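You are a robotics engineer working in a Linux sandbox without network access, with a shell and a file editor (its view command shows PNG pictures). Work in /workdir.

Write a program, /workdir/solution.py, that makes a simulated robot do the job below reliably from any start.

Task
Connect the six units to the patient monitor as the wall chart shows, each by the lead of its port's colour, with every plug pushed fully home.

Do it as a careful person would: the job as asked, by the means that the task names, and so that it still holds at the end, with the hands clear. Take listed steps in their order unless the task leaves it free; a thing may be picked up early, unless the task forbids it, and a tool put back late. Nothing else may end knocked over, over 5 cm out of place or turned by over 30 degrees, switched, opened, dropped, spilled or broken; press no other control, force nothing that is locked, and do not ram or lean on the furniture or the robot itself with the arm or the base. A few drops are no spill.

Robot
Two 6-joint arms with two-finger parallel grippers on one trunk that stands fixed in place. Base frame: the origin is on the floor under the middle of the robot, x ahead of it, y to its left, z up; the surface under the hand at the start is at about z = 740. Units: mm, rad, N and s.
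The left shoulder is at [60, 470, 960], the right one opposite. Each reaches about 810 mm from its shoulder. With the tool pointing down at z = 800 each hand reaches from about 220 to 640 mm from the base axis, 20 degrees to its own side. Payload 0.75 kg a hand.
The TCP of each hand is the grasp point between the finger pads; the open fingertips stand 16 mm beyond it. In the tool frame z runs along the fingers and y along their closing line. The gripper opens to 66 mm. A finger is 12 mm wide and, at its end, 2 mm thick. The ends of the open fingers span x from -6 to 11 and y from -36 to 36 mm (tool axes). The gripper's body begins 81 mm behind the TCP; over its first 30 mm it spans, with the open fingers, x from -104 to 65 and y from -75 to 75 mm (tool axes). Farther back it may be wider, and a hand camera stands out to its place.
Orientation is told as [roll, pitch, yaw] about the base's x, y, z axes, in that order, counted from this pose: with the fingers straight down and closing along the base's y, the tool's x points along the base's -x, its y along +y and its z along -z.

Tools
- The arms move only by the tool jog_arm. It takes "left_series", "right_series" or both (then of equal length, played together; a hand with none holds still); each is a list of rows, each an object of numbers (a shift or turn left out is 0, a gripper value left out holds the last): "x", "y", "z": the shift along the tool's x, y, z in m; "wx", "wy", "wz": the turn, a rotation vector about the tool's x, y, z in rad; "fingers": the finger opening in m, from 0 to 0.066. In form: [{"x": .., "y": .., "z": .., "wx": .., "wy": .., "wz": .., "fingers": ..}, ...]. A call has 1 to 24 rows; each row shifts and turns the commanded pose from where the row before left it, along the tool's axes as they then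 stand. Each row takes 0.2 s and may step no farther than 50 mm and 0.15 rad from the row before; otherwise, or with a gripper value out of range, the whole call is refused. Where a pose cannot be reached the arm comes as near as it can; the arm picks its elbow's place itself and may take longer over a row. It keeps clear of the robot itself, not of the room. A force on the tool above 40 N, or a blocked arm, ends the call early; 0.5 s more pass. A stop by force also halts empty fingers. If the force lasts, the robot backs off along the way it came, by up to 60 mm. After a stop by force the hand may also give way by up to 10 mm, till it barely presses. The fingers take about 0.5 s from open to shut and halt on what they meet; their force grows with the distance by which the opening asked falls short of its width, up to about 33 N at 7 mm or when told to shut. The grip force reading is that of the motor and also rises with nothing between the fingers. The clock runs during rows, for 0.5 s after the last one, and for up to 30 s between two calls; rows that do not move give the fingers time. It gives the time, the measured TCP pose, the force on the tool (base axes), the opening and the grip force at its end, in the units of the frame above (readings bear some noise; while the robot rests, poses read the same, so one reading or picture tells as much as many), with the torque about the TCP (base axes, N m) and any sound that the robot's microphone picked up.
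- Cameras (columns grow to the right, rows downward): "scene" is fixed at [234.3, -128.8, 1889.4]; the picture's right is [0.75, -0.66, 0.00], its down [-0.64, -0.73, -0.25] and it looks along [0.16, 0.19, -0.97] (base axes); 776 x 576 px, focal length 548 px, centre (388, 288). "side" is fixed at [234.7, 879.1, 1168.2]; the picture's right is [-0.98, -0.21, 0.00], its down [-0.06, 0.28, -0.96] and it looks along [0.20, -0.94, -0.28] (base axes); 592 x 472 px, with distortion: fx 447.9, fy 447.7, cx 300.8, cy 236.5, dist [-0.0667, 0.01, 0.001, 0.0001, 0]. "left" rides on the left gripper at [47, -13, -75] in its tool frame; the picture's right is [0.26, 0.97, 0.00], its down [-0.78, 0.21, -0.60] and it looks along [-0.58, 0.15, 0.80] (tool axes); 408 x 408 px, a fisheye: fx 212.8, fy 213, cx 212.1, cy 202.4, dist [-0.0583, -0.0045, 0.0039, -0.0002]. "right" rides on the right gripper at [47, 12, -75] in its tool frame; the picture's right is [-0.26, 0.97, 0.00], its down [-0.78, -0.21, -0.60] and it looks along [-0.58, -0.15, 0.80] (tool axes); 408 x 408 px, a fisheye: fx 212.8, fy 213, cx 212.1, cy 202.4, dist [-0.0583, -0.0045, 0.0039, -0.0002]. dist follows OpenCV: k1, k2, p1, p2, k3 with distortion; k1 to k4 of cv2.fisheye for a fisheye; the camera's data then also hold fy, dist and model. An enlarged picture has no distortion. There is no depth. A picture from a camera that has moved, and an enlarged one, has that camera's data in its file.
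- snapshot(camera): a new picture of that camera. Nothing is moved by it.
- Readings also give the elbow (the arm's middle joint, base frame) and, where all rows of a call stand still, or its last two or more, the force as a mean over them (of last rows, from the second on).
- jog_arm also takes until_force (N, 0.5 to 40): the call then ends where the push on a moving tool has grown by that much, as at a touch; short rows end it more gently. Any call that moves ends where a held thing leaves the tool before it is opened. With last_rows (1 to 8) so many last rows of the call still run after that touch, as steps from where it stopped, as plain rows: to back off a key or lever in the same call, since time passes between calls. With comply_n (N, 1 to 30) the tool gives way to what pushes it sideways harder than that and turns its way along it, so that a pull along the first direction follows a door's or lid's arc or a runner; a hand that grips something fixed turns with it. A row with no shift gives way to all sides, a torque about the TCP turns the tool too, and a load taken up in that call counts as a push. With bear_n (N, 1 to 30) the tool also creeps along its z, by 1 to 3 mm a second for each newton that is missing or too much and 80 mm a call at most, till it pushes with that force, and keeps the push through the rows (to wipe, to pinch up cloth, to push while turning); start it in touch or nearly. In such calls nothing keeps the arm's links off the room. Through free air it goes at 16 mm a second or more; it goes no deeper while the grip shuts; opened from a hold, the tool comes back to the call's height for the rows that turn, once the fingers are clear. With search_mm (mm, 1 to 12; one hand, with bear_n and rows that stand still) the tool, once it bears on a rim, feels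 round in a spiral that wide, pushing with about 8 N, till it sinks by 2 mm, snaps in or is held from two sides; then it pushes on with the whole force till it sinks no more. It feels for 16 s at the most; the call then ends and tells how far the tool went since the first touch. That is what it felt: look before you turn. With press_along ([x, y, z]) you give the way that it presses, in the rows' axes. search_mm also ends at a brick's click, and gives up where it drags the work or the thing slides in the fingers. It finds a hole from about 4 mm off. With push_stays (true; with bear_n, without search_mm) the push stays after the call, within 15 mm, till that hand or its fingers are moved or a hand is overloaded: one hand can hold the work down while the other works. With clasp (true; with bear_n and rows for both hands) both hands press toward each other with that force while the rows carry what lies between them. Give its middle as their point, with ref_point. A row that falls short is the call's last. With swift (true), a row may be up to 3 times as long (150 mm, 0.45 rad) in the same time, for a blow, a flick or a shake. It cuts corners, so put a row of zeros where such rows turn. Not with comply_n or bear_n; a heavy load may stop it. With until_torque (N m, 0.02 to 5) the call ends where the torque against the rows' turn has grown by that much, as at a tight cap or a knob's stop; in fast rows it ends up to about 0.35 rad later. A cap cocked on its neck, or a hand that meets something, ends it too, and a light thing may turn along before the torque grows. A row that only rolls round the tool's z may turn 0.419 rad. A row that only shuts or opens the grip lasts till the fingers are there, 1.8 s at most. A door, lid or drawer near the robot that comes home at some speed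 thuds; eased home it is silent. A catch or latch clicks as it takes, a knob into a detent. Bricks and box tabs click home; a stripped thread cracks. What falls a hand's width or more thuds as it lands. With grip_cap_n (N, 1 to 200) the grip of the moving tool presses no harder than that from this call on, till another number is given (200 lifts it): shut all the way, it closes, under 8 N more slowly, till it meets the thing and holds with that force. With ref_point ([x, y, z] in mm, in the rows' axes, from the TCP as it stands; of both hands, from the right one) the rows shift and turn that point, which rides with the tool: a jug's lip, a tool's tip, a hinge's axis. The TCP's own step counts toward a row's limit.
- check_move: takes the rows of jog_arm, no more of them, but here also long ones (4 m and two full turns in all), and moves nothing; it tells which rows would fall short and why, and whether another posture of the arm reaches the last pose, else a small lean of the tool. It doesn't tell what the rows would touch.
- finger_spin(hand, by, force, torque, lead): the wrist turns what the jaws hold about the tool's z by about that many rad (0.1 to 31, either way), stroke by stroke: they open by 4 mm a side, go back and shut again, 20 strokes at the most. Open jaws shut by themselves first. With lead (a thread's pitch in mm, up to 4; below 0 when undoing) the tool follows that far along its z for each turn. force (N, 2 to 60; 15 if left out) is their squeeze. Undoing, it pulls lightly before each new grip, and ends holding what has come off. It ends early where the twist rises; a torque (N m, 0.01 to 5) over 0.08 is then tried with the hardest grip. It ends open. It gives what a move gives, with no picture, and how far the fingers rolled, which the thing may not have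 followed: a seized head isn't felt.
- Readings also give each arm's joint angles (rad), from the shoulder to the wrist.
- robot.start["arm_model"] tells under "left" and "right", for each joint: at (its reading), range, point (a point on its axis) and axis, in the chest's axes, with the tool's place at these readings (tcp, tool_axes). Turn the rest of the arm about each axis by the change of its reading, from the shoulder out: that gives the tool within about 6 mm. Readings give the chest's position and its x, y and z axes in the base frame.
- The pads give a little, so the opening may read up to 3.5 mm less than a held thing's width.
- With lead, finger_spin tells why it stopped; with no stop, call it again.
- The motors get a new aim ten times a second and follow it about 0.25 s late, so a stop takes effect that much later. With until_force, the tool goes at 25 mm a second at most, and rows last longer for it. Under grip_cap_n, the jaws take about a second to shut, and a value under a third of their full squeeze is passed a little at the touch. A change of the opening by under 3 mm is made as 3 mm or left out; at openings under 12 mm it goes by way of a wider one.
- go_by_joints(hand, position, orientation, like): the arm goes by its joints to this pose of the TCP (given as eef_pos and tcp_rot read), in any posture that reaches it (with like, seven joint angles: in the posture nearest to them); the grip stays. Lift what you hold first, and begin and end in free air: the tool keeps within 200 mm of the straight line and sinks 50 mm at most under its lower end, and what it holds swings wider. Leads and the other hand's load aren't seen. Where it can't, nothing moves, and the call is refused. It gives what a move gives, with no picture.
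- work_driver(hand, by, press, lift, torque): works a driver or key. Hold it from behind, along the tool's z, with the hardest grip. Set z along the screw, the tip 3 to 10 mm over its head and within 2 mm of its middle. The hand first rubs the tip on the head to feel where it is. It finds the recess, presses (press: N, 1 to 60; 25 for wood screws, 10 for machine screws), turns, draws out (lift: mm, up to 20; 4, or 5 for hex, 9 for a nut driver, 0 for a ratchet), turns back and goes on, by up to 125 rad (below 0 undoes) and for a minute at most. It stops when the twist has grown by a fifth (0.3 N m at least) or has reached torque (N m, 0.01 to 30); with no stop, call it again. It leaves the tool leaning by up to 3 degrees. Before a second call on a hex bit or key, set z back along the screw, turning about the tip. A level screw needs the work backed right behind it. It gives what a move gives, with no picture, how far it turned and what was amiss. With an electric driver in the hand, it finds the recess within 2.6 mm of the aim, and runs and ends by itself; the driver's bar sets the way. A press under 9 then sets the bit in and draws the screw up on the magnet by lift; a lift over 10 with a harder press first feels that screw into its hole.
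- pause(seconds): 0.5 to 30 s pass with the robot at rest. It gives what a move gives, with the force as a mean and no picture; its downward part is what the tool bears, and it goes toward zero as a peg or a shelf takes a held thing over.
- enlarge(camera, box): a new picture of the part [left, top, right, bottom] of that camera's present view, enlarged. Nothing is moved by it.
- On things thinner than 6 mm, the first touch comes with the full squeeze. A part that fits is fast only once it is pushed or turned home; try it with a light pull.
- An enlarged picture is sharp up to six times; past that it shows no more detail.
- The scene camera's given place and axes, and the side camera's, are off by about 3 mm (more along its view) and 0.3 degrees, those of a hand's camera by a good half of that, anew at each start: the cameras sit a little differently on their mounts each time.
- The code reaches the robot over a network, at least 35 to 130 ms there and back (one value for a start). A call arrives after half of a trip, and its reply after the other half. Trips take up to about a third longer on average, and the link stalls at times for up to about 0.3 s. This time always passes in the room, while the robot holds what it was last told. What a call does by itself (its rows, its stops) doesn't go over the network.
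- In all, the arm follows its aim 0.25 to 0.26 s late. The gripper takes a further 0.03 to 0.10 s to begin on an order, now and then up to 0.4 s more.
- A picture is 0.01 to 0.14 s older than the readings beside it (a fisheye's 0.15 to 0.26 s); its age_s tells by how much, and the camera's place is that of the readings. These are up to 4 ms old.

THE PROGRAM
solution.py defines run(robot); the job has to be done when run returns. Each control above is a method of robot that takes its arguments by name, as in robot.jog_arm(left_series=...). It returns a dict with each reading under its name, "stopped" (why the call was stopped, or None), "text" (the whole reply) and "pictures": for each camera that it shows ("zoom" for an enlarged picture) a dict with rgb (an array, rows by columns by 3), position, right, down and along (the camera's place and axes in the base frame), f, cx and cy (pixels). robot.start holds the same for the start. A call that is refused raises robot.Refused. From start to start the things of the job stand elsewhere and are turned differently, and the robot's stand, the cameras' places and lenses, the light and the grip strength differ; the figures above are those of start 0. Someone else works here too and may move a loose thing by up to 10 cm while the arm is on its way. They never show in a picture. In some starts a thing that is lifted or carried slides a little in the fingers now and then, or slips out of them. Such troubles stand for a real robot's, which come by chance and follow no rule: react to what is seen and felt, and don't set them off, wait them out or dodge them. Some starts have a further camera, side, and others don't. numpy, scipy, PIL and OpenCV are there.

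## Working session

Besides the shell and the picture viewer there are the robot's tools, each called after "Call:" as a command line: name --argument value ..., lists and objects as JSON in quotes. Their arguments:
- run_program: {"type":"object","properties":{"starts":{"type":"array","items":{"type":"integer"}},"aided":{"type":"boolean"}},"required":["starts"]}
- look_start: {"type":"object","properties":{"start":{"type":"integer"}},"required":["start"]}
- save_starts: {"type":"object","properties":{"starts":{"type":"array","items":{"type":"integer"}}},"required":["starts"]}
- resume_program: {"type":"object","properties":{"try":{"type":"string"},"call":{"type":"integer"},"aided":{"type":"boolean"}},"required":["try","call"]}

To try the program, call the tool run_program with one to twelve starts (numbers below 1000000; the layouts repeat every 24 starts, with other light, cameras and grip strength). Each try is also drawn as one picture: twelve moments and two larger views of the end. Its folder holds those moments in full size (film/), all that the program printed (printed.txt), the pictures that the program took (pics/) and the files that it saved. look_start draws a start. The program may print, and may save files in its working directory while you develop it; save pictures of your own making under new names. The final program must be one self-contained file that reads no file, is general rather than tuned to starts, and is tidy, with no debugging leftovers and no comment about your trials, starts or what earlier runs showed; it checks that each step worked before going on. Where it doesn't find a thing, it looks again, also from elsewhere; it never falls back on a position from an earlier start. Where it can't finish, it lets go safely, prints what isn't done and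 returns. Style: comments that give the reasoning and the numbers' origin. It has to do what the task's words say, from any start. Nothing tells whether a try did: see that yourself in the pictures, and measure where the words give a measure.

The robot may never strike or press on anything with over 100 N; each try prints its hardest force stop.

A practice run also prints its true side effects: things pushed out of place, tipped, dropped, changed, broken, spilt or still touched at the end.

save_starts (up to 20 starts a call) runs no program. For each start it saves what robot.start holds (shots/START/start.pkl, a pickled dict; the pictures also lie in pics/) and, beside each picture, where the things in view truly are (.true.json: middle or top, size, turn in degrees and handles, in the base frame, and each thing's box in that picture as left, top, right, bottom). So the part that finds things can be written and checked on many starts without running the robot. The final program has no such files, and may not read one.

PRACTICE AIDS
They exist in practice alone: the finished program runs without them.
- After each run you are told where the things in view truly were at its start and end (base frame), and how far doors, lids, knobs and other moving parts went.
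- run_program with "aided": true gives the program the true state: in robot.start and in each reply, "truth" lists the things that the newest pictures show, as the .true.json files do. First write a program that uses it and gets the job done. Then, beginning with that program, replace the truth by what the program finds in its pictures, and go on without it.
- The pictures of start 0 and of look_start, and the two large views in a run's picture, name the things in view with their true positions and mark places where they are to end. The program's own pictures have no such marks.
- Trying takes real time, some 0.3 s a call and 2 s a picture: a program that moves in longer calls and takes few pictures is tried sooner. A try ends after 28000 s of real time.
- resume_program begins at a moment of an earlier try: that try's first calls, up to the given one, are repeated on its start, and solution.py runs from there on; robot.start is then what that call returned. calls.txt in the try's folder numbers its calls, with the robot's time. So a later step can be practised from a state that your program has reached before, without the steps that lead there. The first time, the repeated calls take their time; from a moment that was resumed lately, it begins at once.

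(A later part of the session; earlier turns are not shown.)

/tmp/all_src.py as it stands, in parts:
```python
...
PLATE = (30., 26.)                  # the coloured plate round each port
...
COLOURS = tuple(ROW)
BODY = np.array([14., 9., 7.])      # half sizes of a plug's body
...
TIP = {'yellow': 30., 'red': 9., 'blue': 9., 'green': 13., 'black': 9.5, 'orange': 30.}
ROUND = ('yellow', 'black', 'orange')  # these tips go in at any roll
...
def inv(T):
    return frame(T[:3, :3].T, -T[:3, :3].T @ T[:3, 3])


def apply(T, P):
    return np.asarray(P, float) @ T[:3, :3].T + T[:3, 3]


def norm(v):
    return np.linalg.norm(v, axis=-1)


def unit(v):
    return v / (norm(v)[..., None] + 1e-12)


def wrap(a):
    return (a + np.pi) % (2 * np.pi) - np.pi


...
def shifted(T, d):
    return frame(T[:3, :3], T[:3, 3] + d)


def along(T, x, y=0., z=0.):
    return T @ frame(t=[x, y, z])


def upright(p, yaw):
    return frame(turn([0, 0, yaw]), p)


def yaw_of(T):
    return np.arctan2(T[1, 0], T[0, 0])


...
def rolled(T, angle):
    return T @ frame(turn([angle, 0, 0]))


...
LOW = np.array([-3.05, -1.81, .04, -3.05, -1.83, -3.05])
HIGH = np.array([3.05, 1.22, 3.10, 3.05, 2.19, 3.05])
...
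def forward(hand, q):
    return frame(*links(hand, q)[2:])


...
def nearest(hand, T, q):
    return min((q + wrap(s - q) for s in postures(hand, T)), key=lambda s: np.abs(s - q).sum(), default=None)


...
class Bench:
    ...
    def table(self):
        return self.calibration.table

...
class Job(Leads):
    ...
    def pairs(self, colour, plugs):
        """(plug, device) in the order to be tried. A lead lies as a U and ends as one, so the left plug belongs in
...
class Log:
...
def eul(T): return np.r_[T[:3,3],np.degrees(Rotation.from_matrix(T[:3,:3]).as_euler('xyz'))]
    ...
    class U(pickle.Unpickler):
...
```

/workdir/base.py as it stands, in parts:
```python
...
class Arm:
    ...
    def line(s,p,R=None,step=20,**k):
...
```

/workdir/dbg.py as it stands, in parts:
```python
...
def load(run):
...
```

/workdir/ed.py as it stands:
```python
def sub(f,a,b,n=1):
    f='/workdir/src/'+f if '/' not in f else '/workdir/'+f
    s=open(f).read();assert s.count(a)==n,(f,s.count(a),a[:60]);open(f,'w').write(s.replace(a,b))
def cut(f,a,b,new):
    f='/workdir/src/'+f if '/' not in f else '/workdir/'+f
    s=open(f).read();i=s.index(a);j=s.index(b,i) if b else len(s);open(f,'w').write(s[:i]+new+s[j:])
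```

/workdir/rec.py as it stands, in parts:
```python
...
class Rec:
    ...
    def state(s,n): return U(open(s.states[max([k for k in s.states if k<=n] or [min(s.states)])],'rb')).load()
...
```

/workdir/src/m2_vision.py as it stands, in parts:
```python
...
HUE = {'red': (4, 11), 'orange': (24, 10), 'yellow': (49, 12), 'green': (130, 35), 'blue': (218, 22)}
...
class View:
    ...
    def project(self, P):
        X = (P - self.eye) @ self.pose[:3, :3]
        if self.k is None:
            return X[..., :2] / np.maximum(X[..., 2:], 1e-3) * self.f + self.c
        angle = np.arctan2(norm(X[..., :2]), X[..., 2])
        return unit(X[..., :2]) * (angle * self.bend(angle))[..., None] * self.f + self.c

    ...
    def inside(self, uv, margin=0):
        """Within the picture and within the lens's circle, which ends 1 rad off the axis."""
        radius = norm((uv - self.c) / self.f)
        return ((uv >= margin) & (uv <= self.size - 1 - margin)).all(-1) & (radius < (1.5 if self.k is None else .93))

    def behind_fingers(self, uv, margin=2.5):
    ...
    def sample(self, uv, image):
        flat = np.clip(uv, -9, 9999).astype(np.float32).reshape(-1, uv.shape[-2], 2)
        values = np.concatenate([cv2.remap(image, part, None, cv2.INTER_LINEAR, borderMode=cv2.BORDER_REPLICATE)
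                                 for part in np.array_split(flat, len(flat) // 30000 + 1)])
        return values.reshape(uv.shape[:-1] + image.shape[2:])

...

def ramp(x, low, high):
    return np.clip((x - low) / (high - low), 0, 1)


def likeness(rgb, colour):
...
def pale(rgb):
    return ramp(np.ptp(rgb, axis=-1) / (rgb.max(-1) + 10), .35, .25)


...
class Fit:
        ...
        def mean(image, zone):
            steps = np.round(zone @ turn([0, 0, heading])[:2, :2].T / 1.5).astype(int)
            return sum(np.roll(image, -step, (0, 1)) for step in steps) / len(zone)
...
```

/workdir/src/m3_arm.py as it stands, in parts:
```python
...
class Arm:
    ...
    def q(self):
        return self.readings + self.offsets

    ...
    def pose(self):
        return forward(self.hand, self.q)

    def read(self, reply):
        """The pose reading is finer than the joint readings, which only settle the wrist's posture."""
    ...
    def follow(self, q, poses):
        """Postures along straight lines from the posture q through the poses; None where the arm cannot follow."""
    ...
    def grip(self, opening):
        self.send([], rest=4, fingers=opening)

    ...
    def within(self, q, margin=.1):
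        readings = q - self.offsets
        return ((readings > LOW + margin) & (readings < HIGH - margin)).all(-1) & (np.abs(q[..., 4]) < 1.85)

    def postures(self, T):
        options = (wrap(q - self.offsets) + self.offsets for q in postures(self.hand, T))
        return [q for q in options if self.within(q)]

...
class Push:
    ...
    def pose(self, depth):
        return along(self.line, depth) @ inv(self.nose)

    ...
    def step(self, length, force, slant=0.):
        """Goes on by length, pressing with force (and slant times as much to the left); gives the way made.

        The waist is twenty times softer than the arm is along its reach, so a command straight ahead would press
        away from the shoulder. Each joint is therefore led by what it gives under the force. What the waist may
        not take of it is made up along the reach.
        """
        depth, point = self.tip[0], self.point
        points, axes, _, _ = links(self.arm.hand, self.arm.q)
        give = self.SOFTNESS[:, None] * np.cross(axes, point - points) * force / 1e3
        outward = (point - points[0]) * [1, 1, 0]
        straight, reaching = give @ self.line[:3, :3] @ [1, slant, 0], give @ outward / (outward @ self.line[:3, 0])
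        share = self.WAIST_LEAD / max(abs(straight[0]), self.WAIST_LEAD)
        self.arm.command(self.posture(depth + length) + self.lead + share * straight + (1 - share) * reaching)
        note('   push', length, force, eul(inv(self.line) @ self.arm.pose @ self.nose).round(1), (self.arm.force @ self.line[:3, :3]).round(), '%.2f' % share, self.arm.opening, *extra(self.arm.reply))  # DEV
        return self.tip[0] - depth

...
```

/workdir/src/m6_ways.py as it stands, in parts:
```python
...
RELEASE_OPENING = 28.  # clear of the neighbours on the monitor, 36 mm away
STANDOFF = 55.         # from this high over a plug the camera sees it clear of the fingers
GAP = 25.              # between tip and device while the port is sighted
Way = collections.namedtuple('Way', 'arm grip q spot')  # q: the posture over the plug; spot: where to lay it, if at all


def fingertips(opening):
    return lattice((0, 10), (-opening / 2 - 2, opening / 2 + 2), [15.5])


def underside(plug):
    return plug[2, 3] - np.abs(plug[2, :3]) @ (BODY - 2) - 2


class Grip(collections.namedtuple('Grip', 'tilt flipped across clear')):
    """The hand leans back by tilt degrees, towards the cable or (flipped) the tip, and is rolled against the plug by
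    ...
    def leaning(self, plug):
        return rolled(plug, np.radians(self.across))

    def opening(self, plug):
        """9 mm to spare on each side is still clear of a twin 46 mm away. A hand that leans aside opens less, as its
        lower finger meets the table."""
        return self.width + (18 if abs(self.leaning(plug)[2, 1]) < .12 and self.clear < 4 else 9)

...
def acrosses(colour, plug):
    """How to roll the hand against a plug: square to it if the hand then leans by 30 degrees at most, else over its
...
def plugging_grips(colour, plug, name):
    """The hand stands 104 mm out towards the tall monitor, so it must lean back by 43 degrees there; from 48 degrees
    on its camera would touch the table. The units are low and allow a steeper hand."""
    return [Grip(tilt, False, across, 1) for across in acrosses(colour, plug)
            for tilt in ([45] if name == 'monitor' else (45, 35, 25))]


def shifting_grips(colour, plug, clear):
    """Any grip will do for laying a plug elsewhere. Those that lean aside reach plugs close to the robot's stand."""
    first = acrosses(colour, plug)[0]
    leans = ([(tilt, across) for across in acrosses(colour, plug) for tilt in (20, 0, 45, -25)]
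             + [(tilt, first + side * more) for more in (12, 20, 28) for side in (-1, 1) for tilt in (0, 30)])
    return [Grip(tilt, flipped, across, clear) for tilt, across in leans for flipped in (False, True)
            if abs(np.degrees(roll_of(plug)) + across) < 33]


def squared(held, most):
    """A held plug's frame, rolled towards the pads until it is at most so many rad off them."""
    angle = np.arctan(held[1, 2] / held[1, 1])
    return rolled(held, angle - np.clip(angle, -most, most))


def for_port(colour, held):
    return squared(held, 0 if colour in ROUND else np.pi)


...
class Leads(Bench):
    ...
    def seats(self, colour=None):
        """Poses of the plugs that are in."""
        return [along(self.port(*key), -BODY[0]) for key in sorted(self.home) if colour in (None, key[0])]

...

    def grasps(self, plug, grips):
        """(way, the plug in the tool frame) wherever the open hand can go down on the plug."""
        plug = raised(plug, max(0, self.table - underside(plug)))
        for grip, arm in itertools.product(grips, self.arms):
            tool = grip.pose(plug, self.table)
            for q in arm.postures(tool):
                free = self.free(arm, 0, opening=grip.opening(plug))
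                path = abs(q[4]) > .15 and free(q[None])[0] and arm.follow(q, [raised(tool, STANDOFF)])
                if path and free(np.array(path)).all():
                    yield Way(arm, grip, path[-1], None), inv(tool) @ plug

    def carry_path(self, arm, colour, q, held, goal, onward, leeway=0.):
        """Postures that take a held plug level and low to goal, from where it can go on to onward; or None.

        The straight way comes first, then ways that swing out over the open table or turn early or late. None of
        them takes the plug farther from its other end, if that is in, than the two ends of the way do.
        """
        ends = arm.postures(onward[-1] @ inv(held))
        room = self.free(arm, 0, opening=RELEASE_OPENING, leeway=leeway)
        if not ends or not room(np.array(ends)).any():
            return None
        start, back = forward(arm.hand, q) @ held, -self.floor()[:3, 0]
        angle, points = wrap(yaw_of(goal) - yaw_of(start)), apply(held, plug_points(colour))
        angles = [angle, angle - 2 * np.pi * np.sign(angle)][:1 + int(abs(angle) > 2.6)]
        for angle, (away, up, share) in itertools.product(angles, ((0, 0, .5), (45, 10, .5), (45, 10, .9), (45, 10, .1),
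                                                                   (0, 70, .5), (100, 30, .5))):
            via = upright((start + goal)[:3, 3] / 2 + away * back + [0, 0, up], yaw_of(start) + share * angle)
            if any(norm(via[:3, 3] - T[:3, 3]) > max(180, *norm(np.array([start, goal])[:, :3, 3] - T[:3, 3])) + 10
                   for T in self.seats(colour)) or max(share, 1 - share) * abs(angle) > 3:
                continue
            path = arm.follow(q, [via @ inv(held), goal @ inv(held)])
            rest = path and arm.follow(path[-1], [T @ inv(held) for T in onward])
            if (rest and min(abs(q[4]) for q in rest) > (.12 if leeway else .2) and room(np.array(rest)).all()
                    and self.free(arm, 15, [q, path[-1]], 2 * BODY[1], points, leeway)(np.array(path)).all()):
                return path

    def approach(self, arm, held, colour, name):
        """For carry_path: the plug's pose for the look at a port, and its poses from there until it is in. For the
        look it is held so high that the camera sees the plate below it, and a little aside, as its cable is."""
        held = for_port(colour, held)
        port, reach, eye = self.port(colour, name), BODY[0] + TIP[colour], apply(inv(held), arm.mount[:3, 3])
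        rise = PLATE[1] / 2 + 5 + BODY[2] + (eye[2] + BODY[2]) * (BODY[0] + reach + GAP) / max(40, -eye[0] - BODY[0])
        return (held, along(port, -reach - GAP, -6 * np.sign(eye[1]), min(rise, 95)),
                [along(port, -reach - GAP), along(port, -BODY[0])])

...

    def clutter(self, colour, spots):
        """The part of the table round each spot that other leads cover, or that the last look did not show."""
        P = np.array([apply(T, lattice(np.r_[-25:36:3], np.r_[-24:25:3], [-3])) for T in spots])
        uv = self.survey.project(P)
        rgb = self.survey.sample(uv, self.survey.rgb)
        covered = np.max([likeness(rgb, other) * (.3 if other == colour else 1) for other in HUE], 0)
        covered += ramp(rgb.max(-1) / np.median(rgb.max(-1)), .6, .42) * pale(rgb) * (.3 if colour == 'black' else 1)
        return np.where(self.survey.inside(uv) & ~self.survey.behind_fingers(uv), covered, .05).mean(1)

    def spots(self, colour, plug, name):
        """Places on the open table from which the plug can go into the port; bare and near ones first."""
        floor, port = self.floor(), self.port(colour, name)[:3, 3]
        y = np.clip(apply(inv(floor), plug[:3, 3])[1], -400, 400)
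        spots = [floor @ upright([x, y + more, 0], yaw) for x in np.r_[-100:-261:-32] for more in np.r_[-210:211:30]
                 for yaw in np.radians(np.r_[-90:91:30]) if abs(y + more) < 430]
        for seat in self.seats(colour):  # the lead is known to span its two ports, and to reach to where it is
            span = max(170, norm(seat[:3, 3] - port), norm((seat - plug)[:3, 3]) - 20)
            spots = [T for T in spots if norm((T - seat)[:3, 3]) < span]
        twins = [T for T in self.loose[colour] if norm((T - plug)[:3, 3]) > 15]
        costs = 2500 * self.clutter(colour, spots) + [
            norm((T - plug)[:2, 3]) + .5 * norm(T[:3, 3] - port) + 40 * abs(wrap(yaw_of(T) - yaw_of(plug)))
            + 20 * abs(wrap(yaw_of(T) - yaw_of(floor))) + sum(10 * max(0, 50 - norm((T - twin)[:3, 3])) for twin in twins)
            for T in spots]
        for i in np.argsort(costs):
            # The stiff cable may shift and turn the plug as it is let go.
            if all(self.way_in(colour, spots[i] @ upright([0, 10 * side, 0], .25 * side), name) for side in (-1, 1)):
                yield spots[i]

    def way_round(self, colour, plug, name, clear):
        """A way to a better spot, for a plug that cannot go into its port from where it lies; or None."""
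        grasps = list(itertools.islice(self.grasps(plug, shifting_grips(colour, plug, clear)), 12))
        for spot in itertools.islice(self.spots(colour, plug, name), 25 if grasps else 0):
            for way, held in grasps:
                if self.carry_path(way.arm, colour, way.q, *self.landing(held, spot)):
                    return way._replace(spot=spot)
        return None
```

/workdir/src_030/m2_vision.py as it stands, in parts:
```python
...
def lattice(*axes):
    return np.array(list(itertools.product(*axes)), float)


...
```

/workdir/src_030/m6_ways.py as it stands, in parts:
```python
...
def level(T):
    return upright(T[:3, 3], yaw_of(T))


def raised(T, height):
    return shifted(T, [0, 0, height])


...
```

```bash
cd /workdir && cp -r src src_033 && python3 - <<'E'
from ed import *
sub('m3_arm.py',' & (np.abs(q[..., 4]) < 1.85)','')
sub('m3_arm.py','''        straight, reaching = give @ self.line[:3, :3] @ [1, slant, 0], give @ outward / (outward @ self.line[:3, 0])
''','''        straight = give @ level(self.line)[:3, :3] @ [1, slant, 0]
        reaching = give @ outward / (outward @ self.line[:3, 0])
''')
sub('m6_ways.py','''GAP = 25. ''','''LIFT = 18.             # clears other plugs; lifted higher, a short lead would draw its other plug in under the held one
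GAP = 25. ''')
sub('m6_ways.py','''        lower finger meets the table."""
        return self.width + (18 if abs(self.leaning(plug)[2, 1]) < .12 and self.clear < 4 else 9)''',
'''        lower finger meets the table, and one that has to stay over a cable slips in closely."""
        return self.width + (7 if self.clear >= OVER_CABLE else 18 if abs(self.leaning(plug)[2, 1]) < .12 else 9)''')
sub('m6_ways.py','''GAP = 25. ''','''OVER_CABLE = 5.        # fingertips this high pass over a lying cable
GAP = 25. ''')
sub('m6_ways.py','''def shifting_grips(colour, plug, clear):''','''def shifting_grips(colour, plug):''')
sub('m6_ways.py','Grip(tilt, flipped, across, clear) for tilt, across in leans','Grip(tilt, flipped, across, 1.5) for tilt, across in leans')
sub('m6_ways.py','''    angle = np.arctan(held[1, 2] / held[1, 1])
''','''    pads = held[1, :3] * np.sign(np.cross(held[1, :3], -held[2, :3])[0])  # the way round that leaves the hand on top
    angle = np.arctan2(pads[2], pads[1])
''')
cut('m6_ways.py','    def approach(self','    def clutter','''    def approaches(self, arm, held, colour, name):
        """For carry_path: the plug's pose for the look at a port, and its poses from there until it is in. For the
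        look it is held so high that the camera sees the plate below it, and a little aside, as its cable is.
        With a round tip, the hand may lean towards its shoulder, and so reach 100 mm farther across."""
        held = for_port(colour, held)
        reach, eye = BODY[0] + TIP[colour], apply(inv(held), arm.mount[:3, 3])
        rise = PLATE[1] / 2 + 5 + BODY[2] + (eye[2] + BODY[2]) * (BODY[0] + reach + GAP) / max(40, -eye[0] - BODY[0])
        for roll in np.radians((0, 15, 30, 45) if colour in ROUND else [0]):
            port = rolled(self.port(colour, name), -arm.side * roll)
            yield (held, along(port, -reach - GAP, -6 * np.sign(eye[1]), min(rise, 95)),
                   [along(port, -reach - GAP), along(port, -BODY[0]), along(port, 8 - BODY[0])])

    def landing(self, held, spot):
        """For carry_path: the poses that set a plug down on a spot, with plug and fingertips just off the table."""
        carried = squared(held, .4)
        tool = spot @ inv(carried)
        lowest = min(underside(tool @ held), apply(tool, fingertips(RELEASE_OPENING))[:, 2].min())
        spot = raised(spot, self.table + 1.5 - lowest)
        return carried, raised(spot, LIFT), [spot]

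    def ways_in(self, colour, plug, name):
        """(cost, way) for the ways that take a plug to a port in one go."""
        for way, held in self.grasps(plug, plugging_grips(colour, plug, name)):
            for lean, approach in enumerate(self.approaches(way.arm, held, colour, name)):
                path = self.carry_path(way.arm, colour, way.q, *approach)
                if path:
                    # Short ways are best, a square grip, and a well bent wrist at both ends, where it must be exact.
                    yield (np.abs(np.diff([way.q] + path, axis=0)).sum() + 15 * max(0, .45 - abs(way.q[4]))
                           + 25 * max(0, .45 - abs(path[-1][4])) - .05 * way.grip.tilt + 2 * (way.q[4] < 0) + 3 * lean
                           + 5 * acrosses(colour, plug).index(way.grip.across)), way
                    break

''')
sub('m6_ways.py','''[along(port, -reach - GAP), along(port, -BODY[0]), along(port, 8 - BODY[0])])''','''[along(port, -reach - GAP), along(port, -BODY[0])])''')
cut('m6_ways.py','    def clutter',None,'''    def spots(self, colour, plug, name, spring):
        """(cost, spot) for places on the open table from which the plug can go into the port; bare and near ones first.

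        Let go, a plug springs back by up to a quarter of its way and turn, and swings by up to 30 degrees more. A
        spot has to allow for spring times that.
        """
        floor, port = self.floor(), self.port(colour, name)[:3, 3]
        y = np.clip(apply(inv(floor), plug[:3, 3])[1], -400, 400)
        spots = [floor @ upright([x, y + more, 0], yaw) for x in np.r_[-90:-241:-30] for more in np.r_[-300:301:30]
                 for yaw in np.radians(np.r_[-100:101:25]) if abs(y + more) < 430]
        for seat in self.seats(colour):  # the lead is known to span its two ports, and to reach to where it is
            span = max(190, norm(seat[:3, 3] - port), norm((seat - plug)[:3, 3]) - 20)
            spots = [T for T in spots if norm((T - seat)[:3, 3]) < span]
        zones = np.array([apply(T, lattice(np.r_[-25:36:3], np.r_[-24:25:3], [-3])) for T in spots])
        moves = np.array([(T - plug)[:3, 3] * [1, 1, 0] for T in spots])
        turns = np.array([wrap(yaw_of(T) - yaw_of(plug)) for T in spots])
        costs = (2500 * self.survey.clutter(zones, colour).mean(1) + .6 * norm(moves) + 80 * np.abs(turns)
                 + .5 * norm(plug[:3, 3] + moves - port))
        for twin in self.loose[colour]:
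            beside = (twin - plug)[:3, 3]
            if norm(beside) > 15:  # neither onto the other plug, nor across its strand
                costs += 10 * np.maximum(0, 50 - norm(moves - beside))
                costs += 3 * np.maximum(0, moves @ unit(beside)) * (norm(beside) < 90)
        for i in np.argsort(costs):
            back = shifted(spots[i], -spring * unit(moves[i]) * min(norm(moves[i]) / 4, 45))
            if all(any(self.ways_in(colour, back @ upright([0, 0, 0], spring * (swing - turns[i] / 4)), name))
                   for swing in (-.5, .5)):
                yield costs[i], spots[i]

    def ways_round(self, colour, plug, name):
        """(cost, way) to a better spot, for a plug that cannot go into its port from where it lies."""
        grasps = list(itertools.islice(self.grasps(plug, shifting_grips(colour, plug)), 16))
        for spring in (1, .5, .2) if grasps else ():
            for (cost, spot), (way, held) in ((spot, grasp) for spot in itertools.islice(
                    self.spots(colour, plug, name, spring), 25) for grasp in grasps):
                lifted = nearest(way.arm.hand, raised(forward(way.arm.hand, way.q), LIFT - STANDOFF), way.q)
                if self.carry_path(way.arm, colour, lifted, *self.landing(held, spot)):
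                    yield cost + 100 / spring, way._replace(spot=spot)
                    return
''')
sub('m6_ways.py','''((0, 0, .5), (45, 10, .5), (45, 10, .9), (45, 10, .1),
                                                                   (0, 70, .5), (100, 30, .5))):''','''DETOURS):''')
sub('m6_ways.py','''Way = coll''','''# The middle of a carry: mm away from the devices, mm up, and the share of the turn that is made by then. A late turn
# comes first, as it does not swing the lead over the table's front edge.
DETOURS = (0, 0, .3), (0, 0, .5), (45, 5, .5), (45, 5, .9), (45, 5, .1), (0, 70, .5), (100, 30, .5)
Way = coll''')
sub('m6_ways.py','''        The straight way comes first, then ways that swing out over the open table or turn early or late. None of
        them takes the plug farther from its other end, if that is in, than the two ends of the way do.
''','''        No detour takes the plug farther from its other end, if that is in, than the two ends of the way do.
''')
sub('m2_vision.py','''

def ramp(x''','''
    def clutter(self, P, own=None):
        """How far a lead covers each point of the table. The own lead, which is about to move, counts less, and a
        point out of sight counts a little."""
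        uv = self.project(P)
        rgb = self.sample(uv, self.rgb)
        covers = {colour: likeness(rgb, colour) for colour in HUE}
        covers['black'] = ramp(rgb.max(-1) / np.median(rgb.max(-1) + 1), .6, .42) * pale(rgb)
        covered = np.max([cover * (.3 if colour == own else 1) for colour, cover in covers.items()], 0)
        return np.where(self.inside(uv) & ~self.behind_fingers(uv), covered, .05)


def ramp(x''')
E
cat > t19.py <<'E'
from rec import *
import time,json
def truth(s):
    seen={}
    for f in glob.glob(f'shots/{s}/pics/*.true.json'):
        for t in json.load(open(f))['things']:
            if 'plug' in t['name']:
                c=t['name'].split()[0];seen[c,*t['centre']]=along(upright(t['centre'],np.radians(t['yaw']+90)),-(TIP[c]-12)/2)
    return {c:[T for k,T in seen.items() if k[0]==c] for c in HUE}
for s in map(int,sys.argv[1:]):
    R=Rec('027_start%d'%s);B=R.state(9999)
    yaw=np.median([yaw_of(T) for T in B.devices.values()]);F=upright(B.devices['monitor'][:3,3],yaw)
    xs={n:apply(inv(F)@T,[[110,-34,0],[110,34,0]])[:,0].max() for n,T in B.devices.items()};far=max(xs.values())
    for n in COLOURS: B.devices[n]=along(B.devices[n],far-xs[n])
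    B.devices['monitor']=along(F,far-110);B.loose={**B.found,**truth(s)}
    class S: clutter=staticmethod(lambda z,c:np.zeros(z.shape[:2]))
    B.survey=S
    print('start',s,eul(B.devices['monitor'])[[0,1,5]].round())
    for c in COLOURS:
        out=[]
        for p,n in B.pairs(c,B.loose[c][:2]):
            t=time.time();k,w=min(B.ways_in(c,p,n),key=lambda o:o[0],default=None) or next(B.ways_round(c,p,n),(0,None))
            out.append((not w or w.spot is not None,'%s %s %s %.0f'%(n[:3],eul(p)[[0,1,5]].round().astype(int).tolist(),w and w.arm.hand[0]+(str(np.round(w.grip[:3]).astype(int).tolist())+str(eul(w.spot)[[0,1,5]].round().astype(int).tolist()) if w.spot is not None else ''),k)+(' %.0fs'%(time.time()-t) if time.time()-t>3 else '')))
        if any(o[0] for o in out): print('  ',c[:3],' | '.join(o[1] for o in out))
E
export OMP_NUM_THREADS=1; (python3 t19.py 1 2 3 4 5 6 > /tmp/a.txt 2>&1 &  python3 t19.py 7 8 9 10 11 12 > /tmp/b.txt 2>&1; wait); cat /tmp/a.txt /tmp/b.txt
```

```text
start 1 [505.  29.  -7.]
   yel mon [350, 111, 90] l[20, 0, 0][368, 139, 43] 262 | yel [304, 111, 90] l 3
   bla mon [424, -240, -101] r[0, 0, 20][389, -175, -57] 442 | bla [380, -231, -100] r 3
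   ora mon [388, -1, -91] l 8 | ora [342, -1, -90] l[20, 0, 0][339, -91, -57] 280
start 2 [509. -23.   9.]
   yel mon [331, -112, 127] r 9 | yel [286, -160, 137] r[0, 1, -12][269, -41, -91] 721 10s
   red mon [261, 247, 117] l[-25, 1, 0][374, 236, 84] 335 | red [220, 226, 117] l[0, 1, 20][308, 89, 59] 474
   blu mon [350, 376, 94] l[20, 0, 0][404, 61, 59] 403 | blu [304, 373, 94] l 0
   ora mon [430, -45, -102] r[0, 1, 12][431, -106, 9] 341 | ora [385, -36, -102] l[20, 0, 0][369, -100, -66] 290
start 3 [519.  10.  -7.]
   yel mon [312, 3, 60] l[20, 0, 0][418, 172, 43] 312 | yel [272, 26, 60] l[20, 1, 0][320, 111, 68] 289
   blu mon [450, 286, 115] l[20, 0, 0][461, 285, 43] 340 | blu [408, 267, 115] l 4
   gre mon [258, -367, -99] r[0, 0, -12][331, -310, -107] 344 | gre [212, -360, -99] r[0, 0, -28][315, -187, -82] 570
   bla mon [394, -273, -108] r[20, 0, 0][399, -244, -57] 318 | bla [350, -259, -108] r 3
   ora mon [442, 44, -81] l 8 | ora [397, 37, -81] r[20, 1, 0][381, -142, -82] 272
start 4 [496. -19. -14.]
   yel mon [314, 105, 79] l 2 | yel [269, 114, 79] l[20, 1, 0][295, 170, 61] 329
   blu mon [471, 342, 112] l[20, 0, 0][470, 374, 61] 379 | blu [428, 324, 112] l 3
   gre mon [251, -438, -116] r 2 | gre [210, -418, -116] r[30, 0, -20][319, -233, -89] 378
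   bla mon [325, -292, -126] r[0, 1, 0][335, -294, -64] 327 | bla [288, -265, -126] r[20, 0, 0][288, -234, -64] 303
   ora mon [448, 43, -127] l[30, 0, 28][398, -37, -39] 334 | ora [411, 70, -127] l[20, 0, 0][294, -86, -64] 403
start 5 [517.   9. -12.]
   yel mon [335, 80, 67] l[20, 0, 0][367, 165, 63] 266 | yel [293, 98, 67] l 3
   gre mon [327, -462, -110] r[20, 0, 0][408, -70, -37] 686 | gre [284, -446, -110] r 1
   ora mon [434, -2, -88] l 8 | ora [388, -4, -88] r[20, 1, 0][389, -158, -87] 241
start 6 [496.  98.  -3.]
   yel mon [312, 80, 105] l[20, 0, 0][381, 197, 72] 289 | yel [238, 54, 123] r[45, 0, 0][312, 21, 47] 595
   gre mon [398, -394, -115] r[20, 0, 0][399, -57, -28] 951 | gre [357, -374, -115] r 1
   ora mon [445, 155, -80] l[0, 0, 20][412, 217, -53] 351 | ora [400, 145, -82] l 14
start 7 [563.  37.   3.]
   yel mon [399, 98, 97] l[20, 0, 0][407, 159, 28] 313 | yel [353, 93, 97] l 4
   gre mon [387, -279, -63] r[20, 0, 0][388, -68, -72] 339 | gre [350, -300, -61] r 1
   ora mon [469, 5, -84] l 19 | ora [424, 1, -84] r[20, 1, 0][392, -151, -72] 300
start 8 [525.  58.   5.]
   yel mon [341, -8, 126] l[20, 1, 0][360, 234, 80] 402 | yel [304, -35, 126] r[20, 1, 0][292, -36, -95] 484
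   blu mon [414, 338, 110] l[0, 1, 0][409, 368, 55] 353 | blu [371, 322, 110] l 2
   gre mon [370, -337, -81] r[20, 1, 0][412, -32, -70] 369 | gre [324, -345, -81] r 1
   bla mon [483, -287, -120] r[20, 1, 0][438, -351, -70] 422 | bla [443, -264, -120] r 4
   ora mon [463, 28, -118] r[30, 1, 20][442, -34, -20] 324 | ora [423, 49, -118] l[20, 0, 0][328, -109, -70] 385
start 9 [533. -32.  10.]
   yel mon [321, 16, 104] r 8 | yel [276, 5, 104] r[20, 0, 0][303, 71, 60] 438
   red mon [256, 214, 106] l[30, 0, 12][406, 179, 85] 322 | red [212, 202, 106] l[0, 0, 28][308, 36, 60] 607
   blu mon [358, 240, 90] l[0, 1, 0][429, 40, 60] 330 | blu [312, 240, 90] l 1
   bla mon [475, -318, -95] r[20, 0, 0][484, -286, -40] 302 | bla [430, -313, -96] r 2
   ora mon [458, 1, -64] r[0, 1, 12][456, -121, 10] 490 | ora [417, -19, -64] r[20, 1, 0][394, -114, -65] 256
start 10 [ 520. -153.  -12.]
   yel mon [326, -153, 68] r 8 | yel [283, -135, 67] r[20, 0, 0][332, -23, 63] 300
   red mon [392, 228, 89] l[0, 0, -12][466, 29, 38] 608 | red [347, 188, 73] l 3
   blu mon [473, 159, 70] l[20, 1, 0][438, 44, 63] 286 | blu [430, 171, 72] l 2
   bla mon [382, -417, -105] r[0, 0, 12][385, -356, -62] 336 | bla [337, -405, -105] r 8
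   ora mon [428, -210, -120] r[0, 1, 12][410, -237, -62] 258 | ora [388, -187, -120] r[20, 1, 0][354, -211, -62] 295
start 11 [513. -42.   8.]
   yel mon [323, -15, 79] r 9 | yel [278, -6, 79] l[20, 0, 0][288, 56, 58] 277
   red mon [256, 300, 83] l[0, 0, 12][326, 219, 83] 303 | red [211, 306, 83] l[0, 0, 28][312, 320, 83] 532
   blu mon [384, 326, 79] l[20, 0, 0][409, 57, 58] 359 | blu [339, 336, 79] l 0
   gre mon [499, -530, -83] r[20, 0, 0][478, -450, -42] 435 | gre [453, -536, -83] r 2
start 12 [520.  13.  10.]
   yel mon [301, 21, 104] r 16 | yel [256, 10, 104] l[0, 0, 12][295, 78, 60] 481
   red mon [261, 309, 110] l 4 | red [220, 285, 113] l[0, 1, 20][318, 120, 60] 446
   bla mon [517, -295, -75] r[30, 0, 12][464, -183, -40] 366 | bla [473, -307, -74] r 3
   ora mon [441, 30, -76] l[30, 0, 12][437, -32, -40] 305 | ora [397, 18, -76] r[20, 1, 0][429, -159, -65] 287
```

```bash
cd /workdir && python3 - <<'E'
from ed import *
sub('m3_arm.py','''        readings = q - self.offsets
        return ((readings > LOW + margin) & (readings < HIGH - margin)).all(-1)''','''        """The shoulder's range limits the reach at table height, so it is used almost to its end."""
        readings, margins = q - self.offsets, margin * np.array([1, .4, 1, 1, 1, 1])
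        return ((readings > LOW + margins) & (readings < HIGH - margins)).all(-1)''')
sub('m6_ways.py',"""Way = collections.namedtuple('Way', 'arm grip q spot')  # q: the posture over the plug; spot: where to lay it, if at all
""","""# q: the posture over the plug; spot: where to set it down on the way, if at all; then: the grip that takes it on from
# there, unless it is let go.
Way = collections.namedtuple('Way', 'arm grip q spot then', defaults=(None, None))
""")
sub('m6_ways.py','Way(arm, grip, path[-1], None)','Way(arm, grip, path[-1])')
sub('m6_ways.py','''    def grasps(self, plug, grips):''','''    def grasps(self, plug, grips, arms):''')
sub('m6_ways.py','itertools.product(grips, self.arms)','itertools.product(grips, arms)')
sub('m6_ways.py','''    def ways_in(self, colour, plug, name):''','''    def ways_in(self, colour, plug, name, arms, leans=2):''')
sub('m6_ways.py','''        for way, held in self.grasps(plug, plugging_grips(colour, plug, name)):
            for lean, approach in enumerate(self.approaches(way.arm, held, colour, name)):''','''        for way, held in self.grasps(plug, plugging_grips(colour, plug, name), arms):
            for lean, approach in zip(range(leans), self.approaches(way.arm, held, colour, name)):''')
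cut('m6_ways.py','    def spots(',None,'''    def spots(self, colour, plug, name):
        """Places on the open table for a plug, bare and near ones first; with each, how the plug would spring back.

        A lead turns its plug by 0.3 degrees for each mm that the plug is moved aside, or back along the U.
        """
        floor, port = self.floor(), self.port(colour, name)[:3, 3]
        x, y, _ = np.clip(apply(inv(floor), plug[:3, 3]), [-230, -450, 0], [-40, 450, 0])
        heading = yaw_of(inv(floor) @ plug)
        spots = [floor @ upright([x + dx, y + dy, 0], heading + yaw)
                 for dx, dy, yaw in lattice(np.r_[-120:121:30], np.r_[-540:541:30], np.radians(np.r_[-180:180:20]))
                 if -231 < x + dx < -39 and abs(y + dy) < 451 and abs(wrap(heading + yaw)) < 2]
        for seat in self.seats(colour):  # the lead is known to span its two ports, and to reach to where it is
            span = max(190, norm(seat[:3, 3] - port), norm((seat - plug)[:3, 3]) + 5)
            spots = [T for T in spots if norm((T - seat)[:3, 3]) < span]
        moves = np.array([(T - plug)[:3, 3] * [1, 1, 0] for T in spots])
        ahead, aside, _ = (moves @ level(plug)[:3, :3]).T
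        natural = .005 * (aside + np.minimum(ahead, 0) * np.sign(heading) * (not self.seats(colour)))
        strains = wrap(np.array([yaw_of(T) for T in spots]) - yaw_of(plug) - natural)
        zones = np.array([apply(T, lattice(np.r_[-25:36:3], np.r_[-21:22:3], [-3])) for T in spots])
        vacated = (np.abs(apply(inv(along(level(plug), -15)), zones)) < [35, 14, 99]).all(-1)
        costs = (2500 * (self.survey.clutter(zones, colour) * ~vacated).mean(1) + .6 * norm(moves) + 70 * np.abs(strains)
                 + .3 * norm(plug[:3, 3] + moves - port))
        for twin in self.loose[colour]:
            beside = (twin - plug)[:3, 3] * [1, 1, 0]
            if norm(beside) > 15:  # neither onto the other plug, nor across its strand
                costs += 10 * np.maximum(0, 42 - norm(moves - beside))
                costs += 2 * np.maximum(0, moves @ unit(beside)) * (norm(beside) < 90)
        return [(spots[i], -unit(moves[i]) * min(norm(moves[i]) / 5, 40), -.3 * strains[i]) for i in np.argsort(costs)]

    def way_round(self, colour, plug, name, spring):
        """A way by a better spot, for a plug that cannot go into its port as it lies; or None.

        Let go, a plug springs back, and swings by up to 25 degrees more: the spot has to allow for spring times that.
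        With spring 0, it stays between the fingers while the hand takes up another grip.
        """
        grips = [grip for grip in shifting_grips(colour, plug) if spring or not grip.flipped]
        square = inv(Grip(45, False, 0, 1).pose(self.floor(), self.table)) @ self.floor()
        takers = [arm for arm in self.arms if any(arm.postures(onward[-1] @ inv(held)) for held, _, onward
                                                  in itertools.islice(self.approaches(arm, square, colour, name), 2))]
        grasps = [grasp for arm in (self.arms if spring else takers)
                  for grasp in itertools.islice(self.grasps(plug, grips, [arm]), 8)]
        grasps.sort(key=lambda grasp: grips.index(grasp[0].grip))
        for spot, back, unwind in self.spots(colour, plug, name) if grasps else ():
            rests = [shifted(spot, spring * back) @ upright([0, 0, 0], spring * unwind + side * (.06 + .38 * spring))
                     for side in (-1, 1)]
            arms = [arm for arm in takers if all(any(self.ways_in(colour, T, name, [arm])) for T in rests)]
            onward = sorted(self.ways_in(colour, spot, name, arms), key=lambda option: option[0])
            for way, held in grasps if onward else ():
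                lifted = nearest(way.arm.hand, raised(forward(way.arm.hand, way.q), LIFT - STANDOFF), way.q)
                path = self.carry_path(way.arm, colour, lifted, *self.landing(held, spot))
                if path and spring:
                    return way._replace(spot=spot)
                for _, then in onward if path else ():
                    pivot = then.arm is way.arm and way.arm.follow(
                        path[-1], [then.grip.pose(spot, self.table), forward(way.arm.hand, then.q)])
                    if pivot and norm(pivot[-1] - then.q) < .1 and min(abs(q[4]) for q in pivot) > .15:
                        return way._replace(spot=spot, then=then.grip)
        return None

    def way(self, colour, plug, name):
        """The way that disturbs the lead least: straight in, else with a new grip on the way, else with the hand
        leaning far over, else by letting the plug go where a hand can take it better."""
        def way_in(leans):
            return min(self.ways_in(colour, plug, name, self.arms, leans), key=lambda option: option[0], default=[None])[-1]
        return (way_in(2) or self.way_round(colour, plug, name, 0) or way_in(4) or self.way_round(colour, plug, name, 1)
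                or self.way_round(colour, plug, name, .3))
''')
s=open('t19.py').read();i=s.index("            t=time.time()")
open('t19.py','w').write(s[:i]+'''            t=time.time();w=B.way(c,p,n)
            out.append((not w or w.spot is not None,'%s %s %s'%(n[:3],eul(p)[[0,1,5]].round().astype(int).tolist(),w and w.arm.hand[0]+(str(np.round(w.grip[:3]).astype(int).tolist())+str(eul(w.spot)[[0,1,5]].round().astype(int).tolist())+('P' if w.then else 'REL') if w.spot is not None else ''))+(' %.0fs'%(time.time()-t) if time.time()-t>3 else '')))
            break
        if any(o[0] for o in out) or time.time()-t>3: print('  ',c[:3],' | '.join(o[1] for o in out))
''')
E
export OMP_NUM_THREADS=1; (python3 t19.py 1 2 3 4 5 6 > /tmp/a.txt 2>&1 &  python3 t19.py 7 8 9 10 11 12 > /tmp/b.txt 2>&1; wait); cat /tmp/a.txt /tmp/b.txt
```

```text
start 1 [505.  29.  -7.]
   yel mon [350, 111, 90] l[20, 0, 0][354, 141, 90]P
   bla mon [424, -240, -101] r[30, 0, 28][424, -240, -61]P
start 2 [509. -23.   9.]
   red mon [261, 247, 117] l[0, 0, 12][296, 223, 97]P
   ora mon [430, -45, -102] r[0, 0, 12][445, -134, -62]P
start 3 [519.  10.  -7.]
   yel mon [312, 3, 60] l[20, 0, 0][346, 29, 40]P
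   blu mon [450, 286, 115] l[20, 0, 0][450, 286, 95]P
   gre mon [258, -367, -99] r[0, 0, -12][291, -340, -79]P
   bla mon [394, -273, -108] r[20, 0, 0][394, -273, -88]P
start 4 [496. -19. -14.]
   blu mon [471, 342, 112] l[20, 0, 0][471, 342, 92]P
   bla mon [325, -292, -126] r[0, 0, 0][325, -292, -106]P
   ora mon [448, 43, -127] l[0, 0, 12][398, -37, -107]P
start 5 [517.   9. -12.]
   gre mon [327, -462, -110] r[-25, 0, 0][338, -413, -90]P
start 6 [496.  98.  -3.]
   yel mon [312, 80, 105] l[20, 0, 0][375, 137, 85]P
   gre mon [398, -394, -115] r[20, 0, 0][382, -106, -55]REL
   ora mon [445, 155, -80] l[30, 0, 28][445, 155, -40]P
start 7 [563.  37.   3.]
   yel mon [399, 98, 97] l[20, 0, 0][426, 159, 77]P
   gre mon [387, -279, -63] r[20, 0, 0][350, -130, -83]REL
   ora mon [469, 5, -84] r[0, 0, 28][506, -143, -44]P
start 8 [525.  58.   5.]
   yel mon [341, -8, 126] l[0, 0, 20][389, 146, 86]P
   blu mon [414, 338, 110] l[0, 0, 0][414, 338, 90]P
   bla mon [483, -287, -120] r[0, 0, 12][483, -287, -60]P
   ora mon [463, 28, -118] l[30, 0, 28][438, -34, -78]P
start 9 [533. -32.  10.]
   red mon [256, 214, 106] l[0, 0, 12][293, 190, 86]P
   blu mon [358, 240, 90] l[20, 0, 0][383, 93, 50]REL
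   bla mon [475, -318, -95] r[20, 0, 0][475, -318, -95]P
   ora mon [458, 1, -64] r[0, 0, 20][478, -117, -44]P
start 10 [ 520. -153.  -12.]
   red mon [392, 228, 89] l[20, 0, 0][426, 99, 69]REL
   blu mon [473, 159, 70] l[20, 0, 0][454, 71, 50]REL
   bla mon [382, -417, -105] r[0, 0, 12][382, -417, -85]P
   ora mon [428, -210, -120] r[0, 0, 12][428, -210, -80]P
start 11 [513. -42.   8.]
   red mon [256, 300, 83] l[0, 0, 12][286, 305, 83]P
   blu mon [384, 326, 79] l[20, 0, 0][353, 110, 79]REL
   gre mon [499, -530, -83] r[20, 0, 0][491, -468, -63]P
start 12 [520.  13.  10.]
   bla mon [517, -295, -75] r[30, 0, 12][517, -295, -55]P
   ora mon [441, 30, -76] r[0, 0, 20][462, -88, -36]P
```

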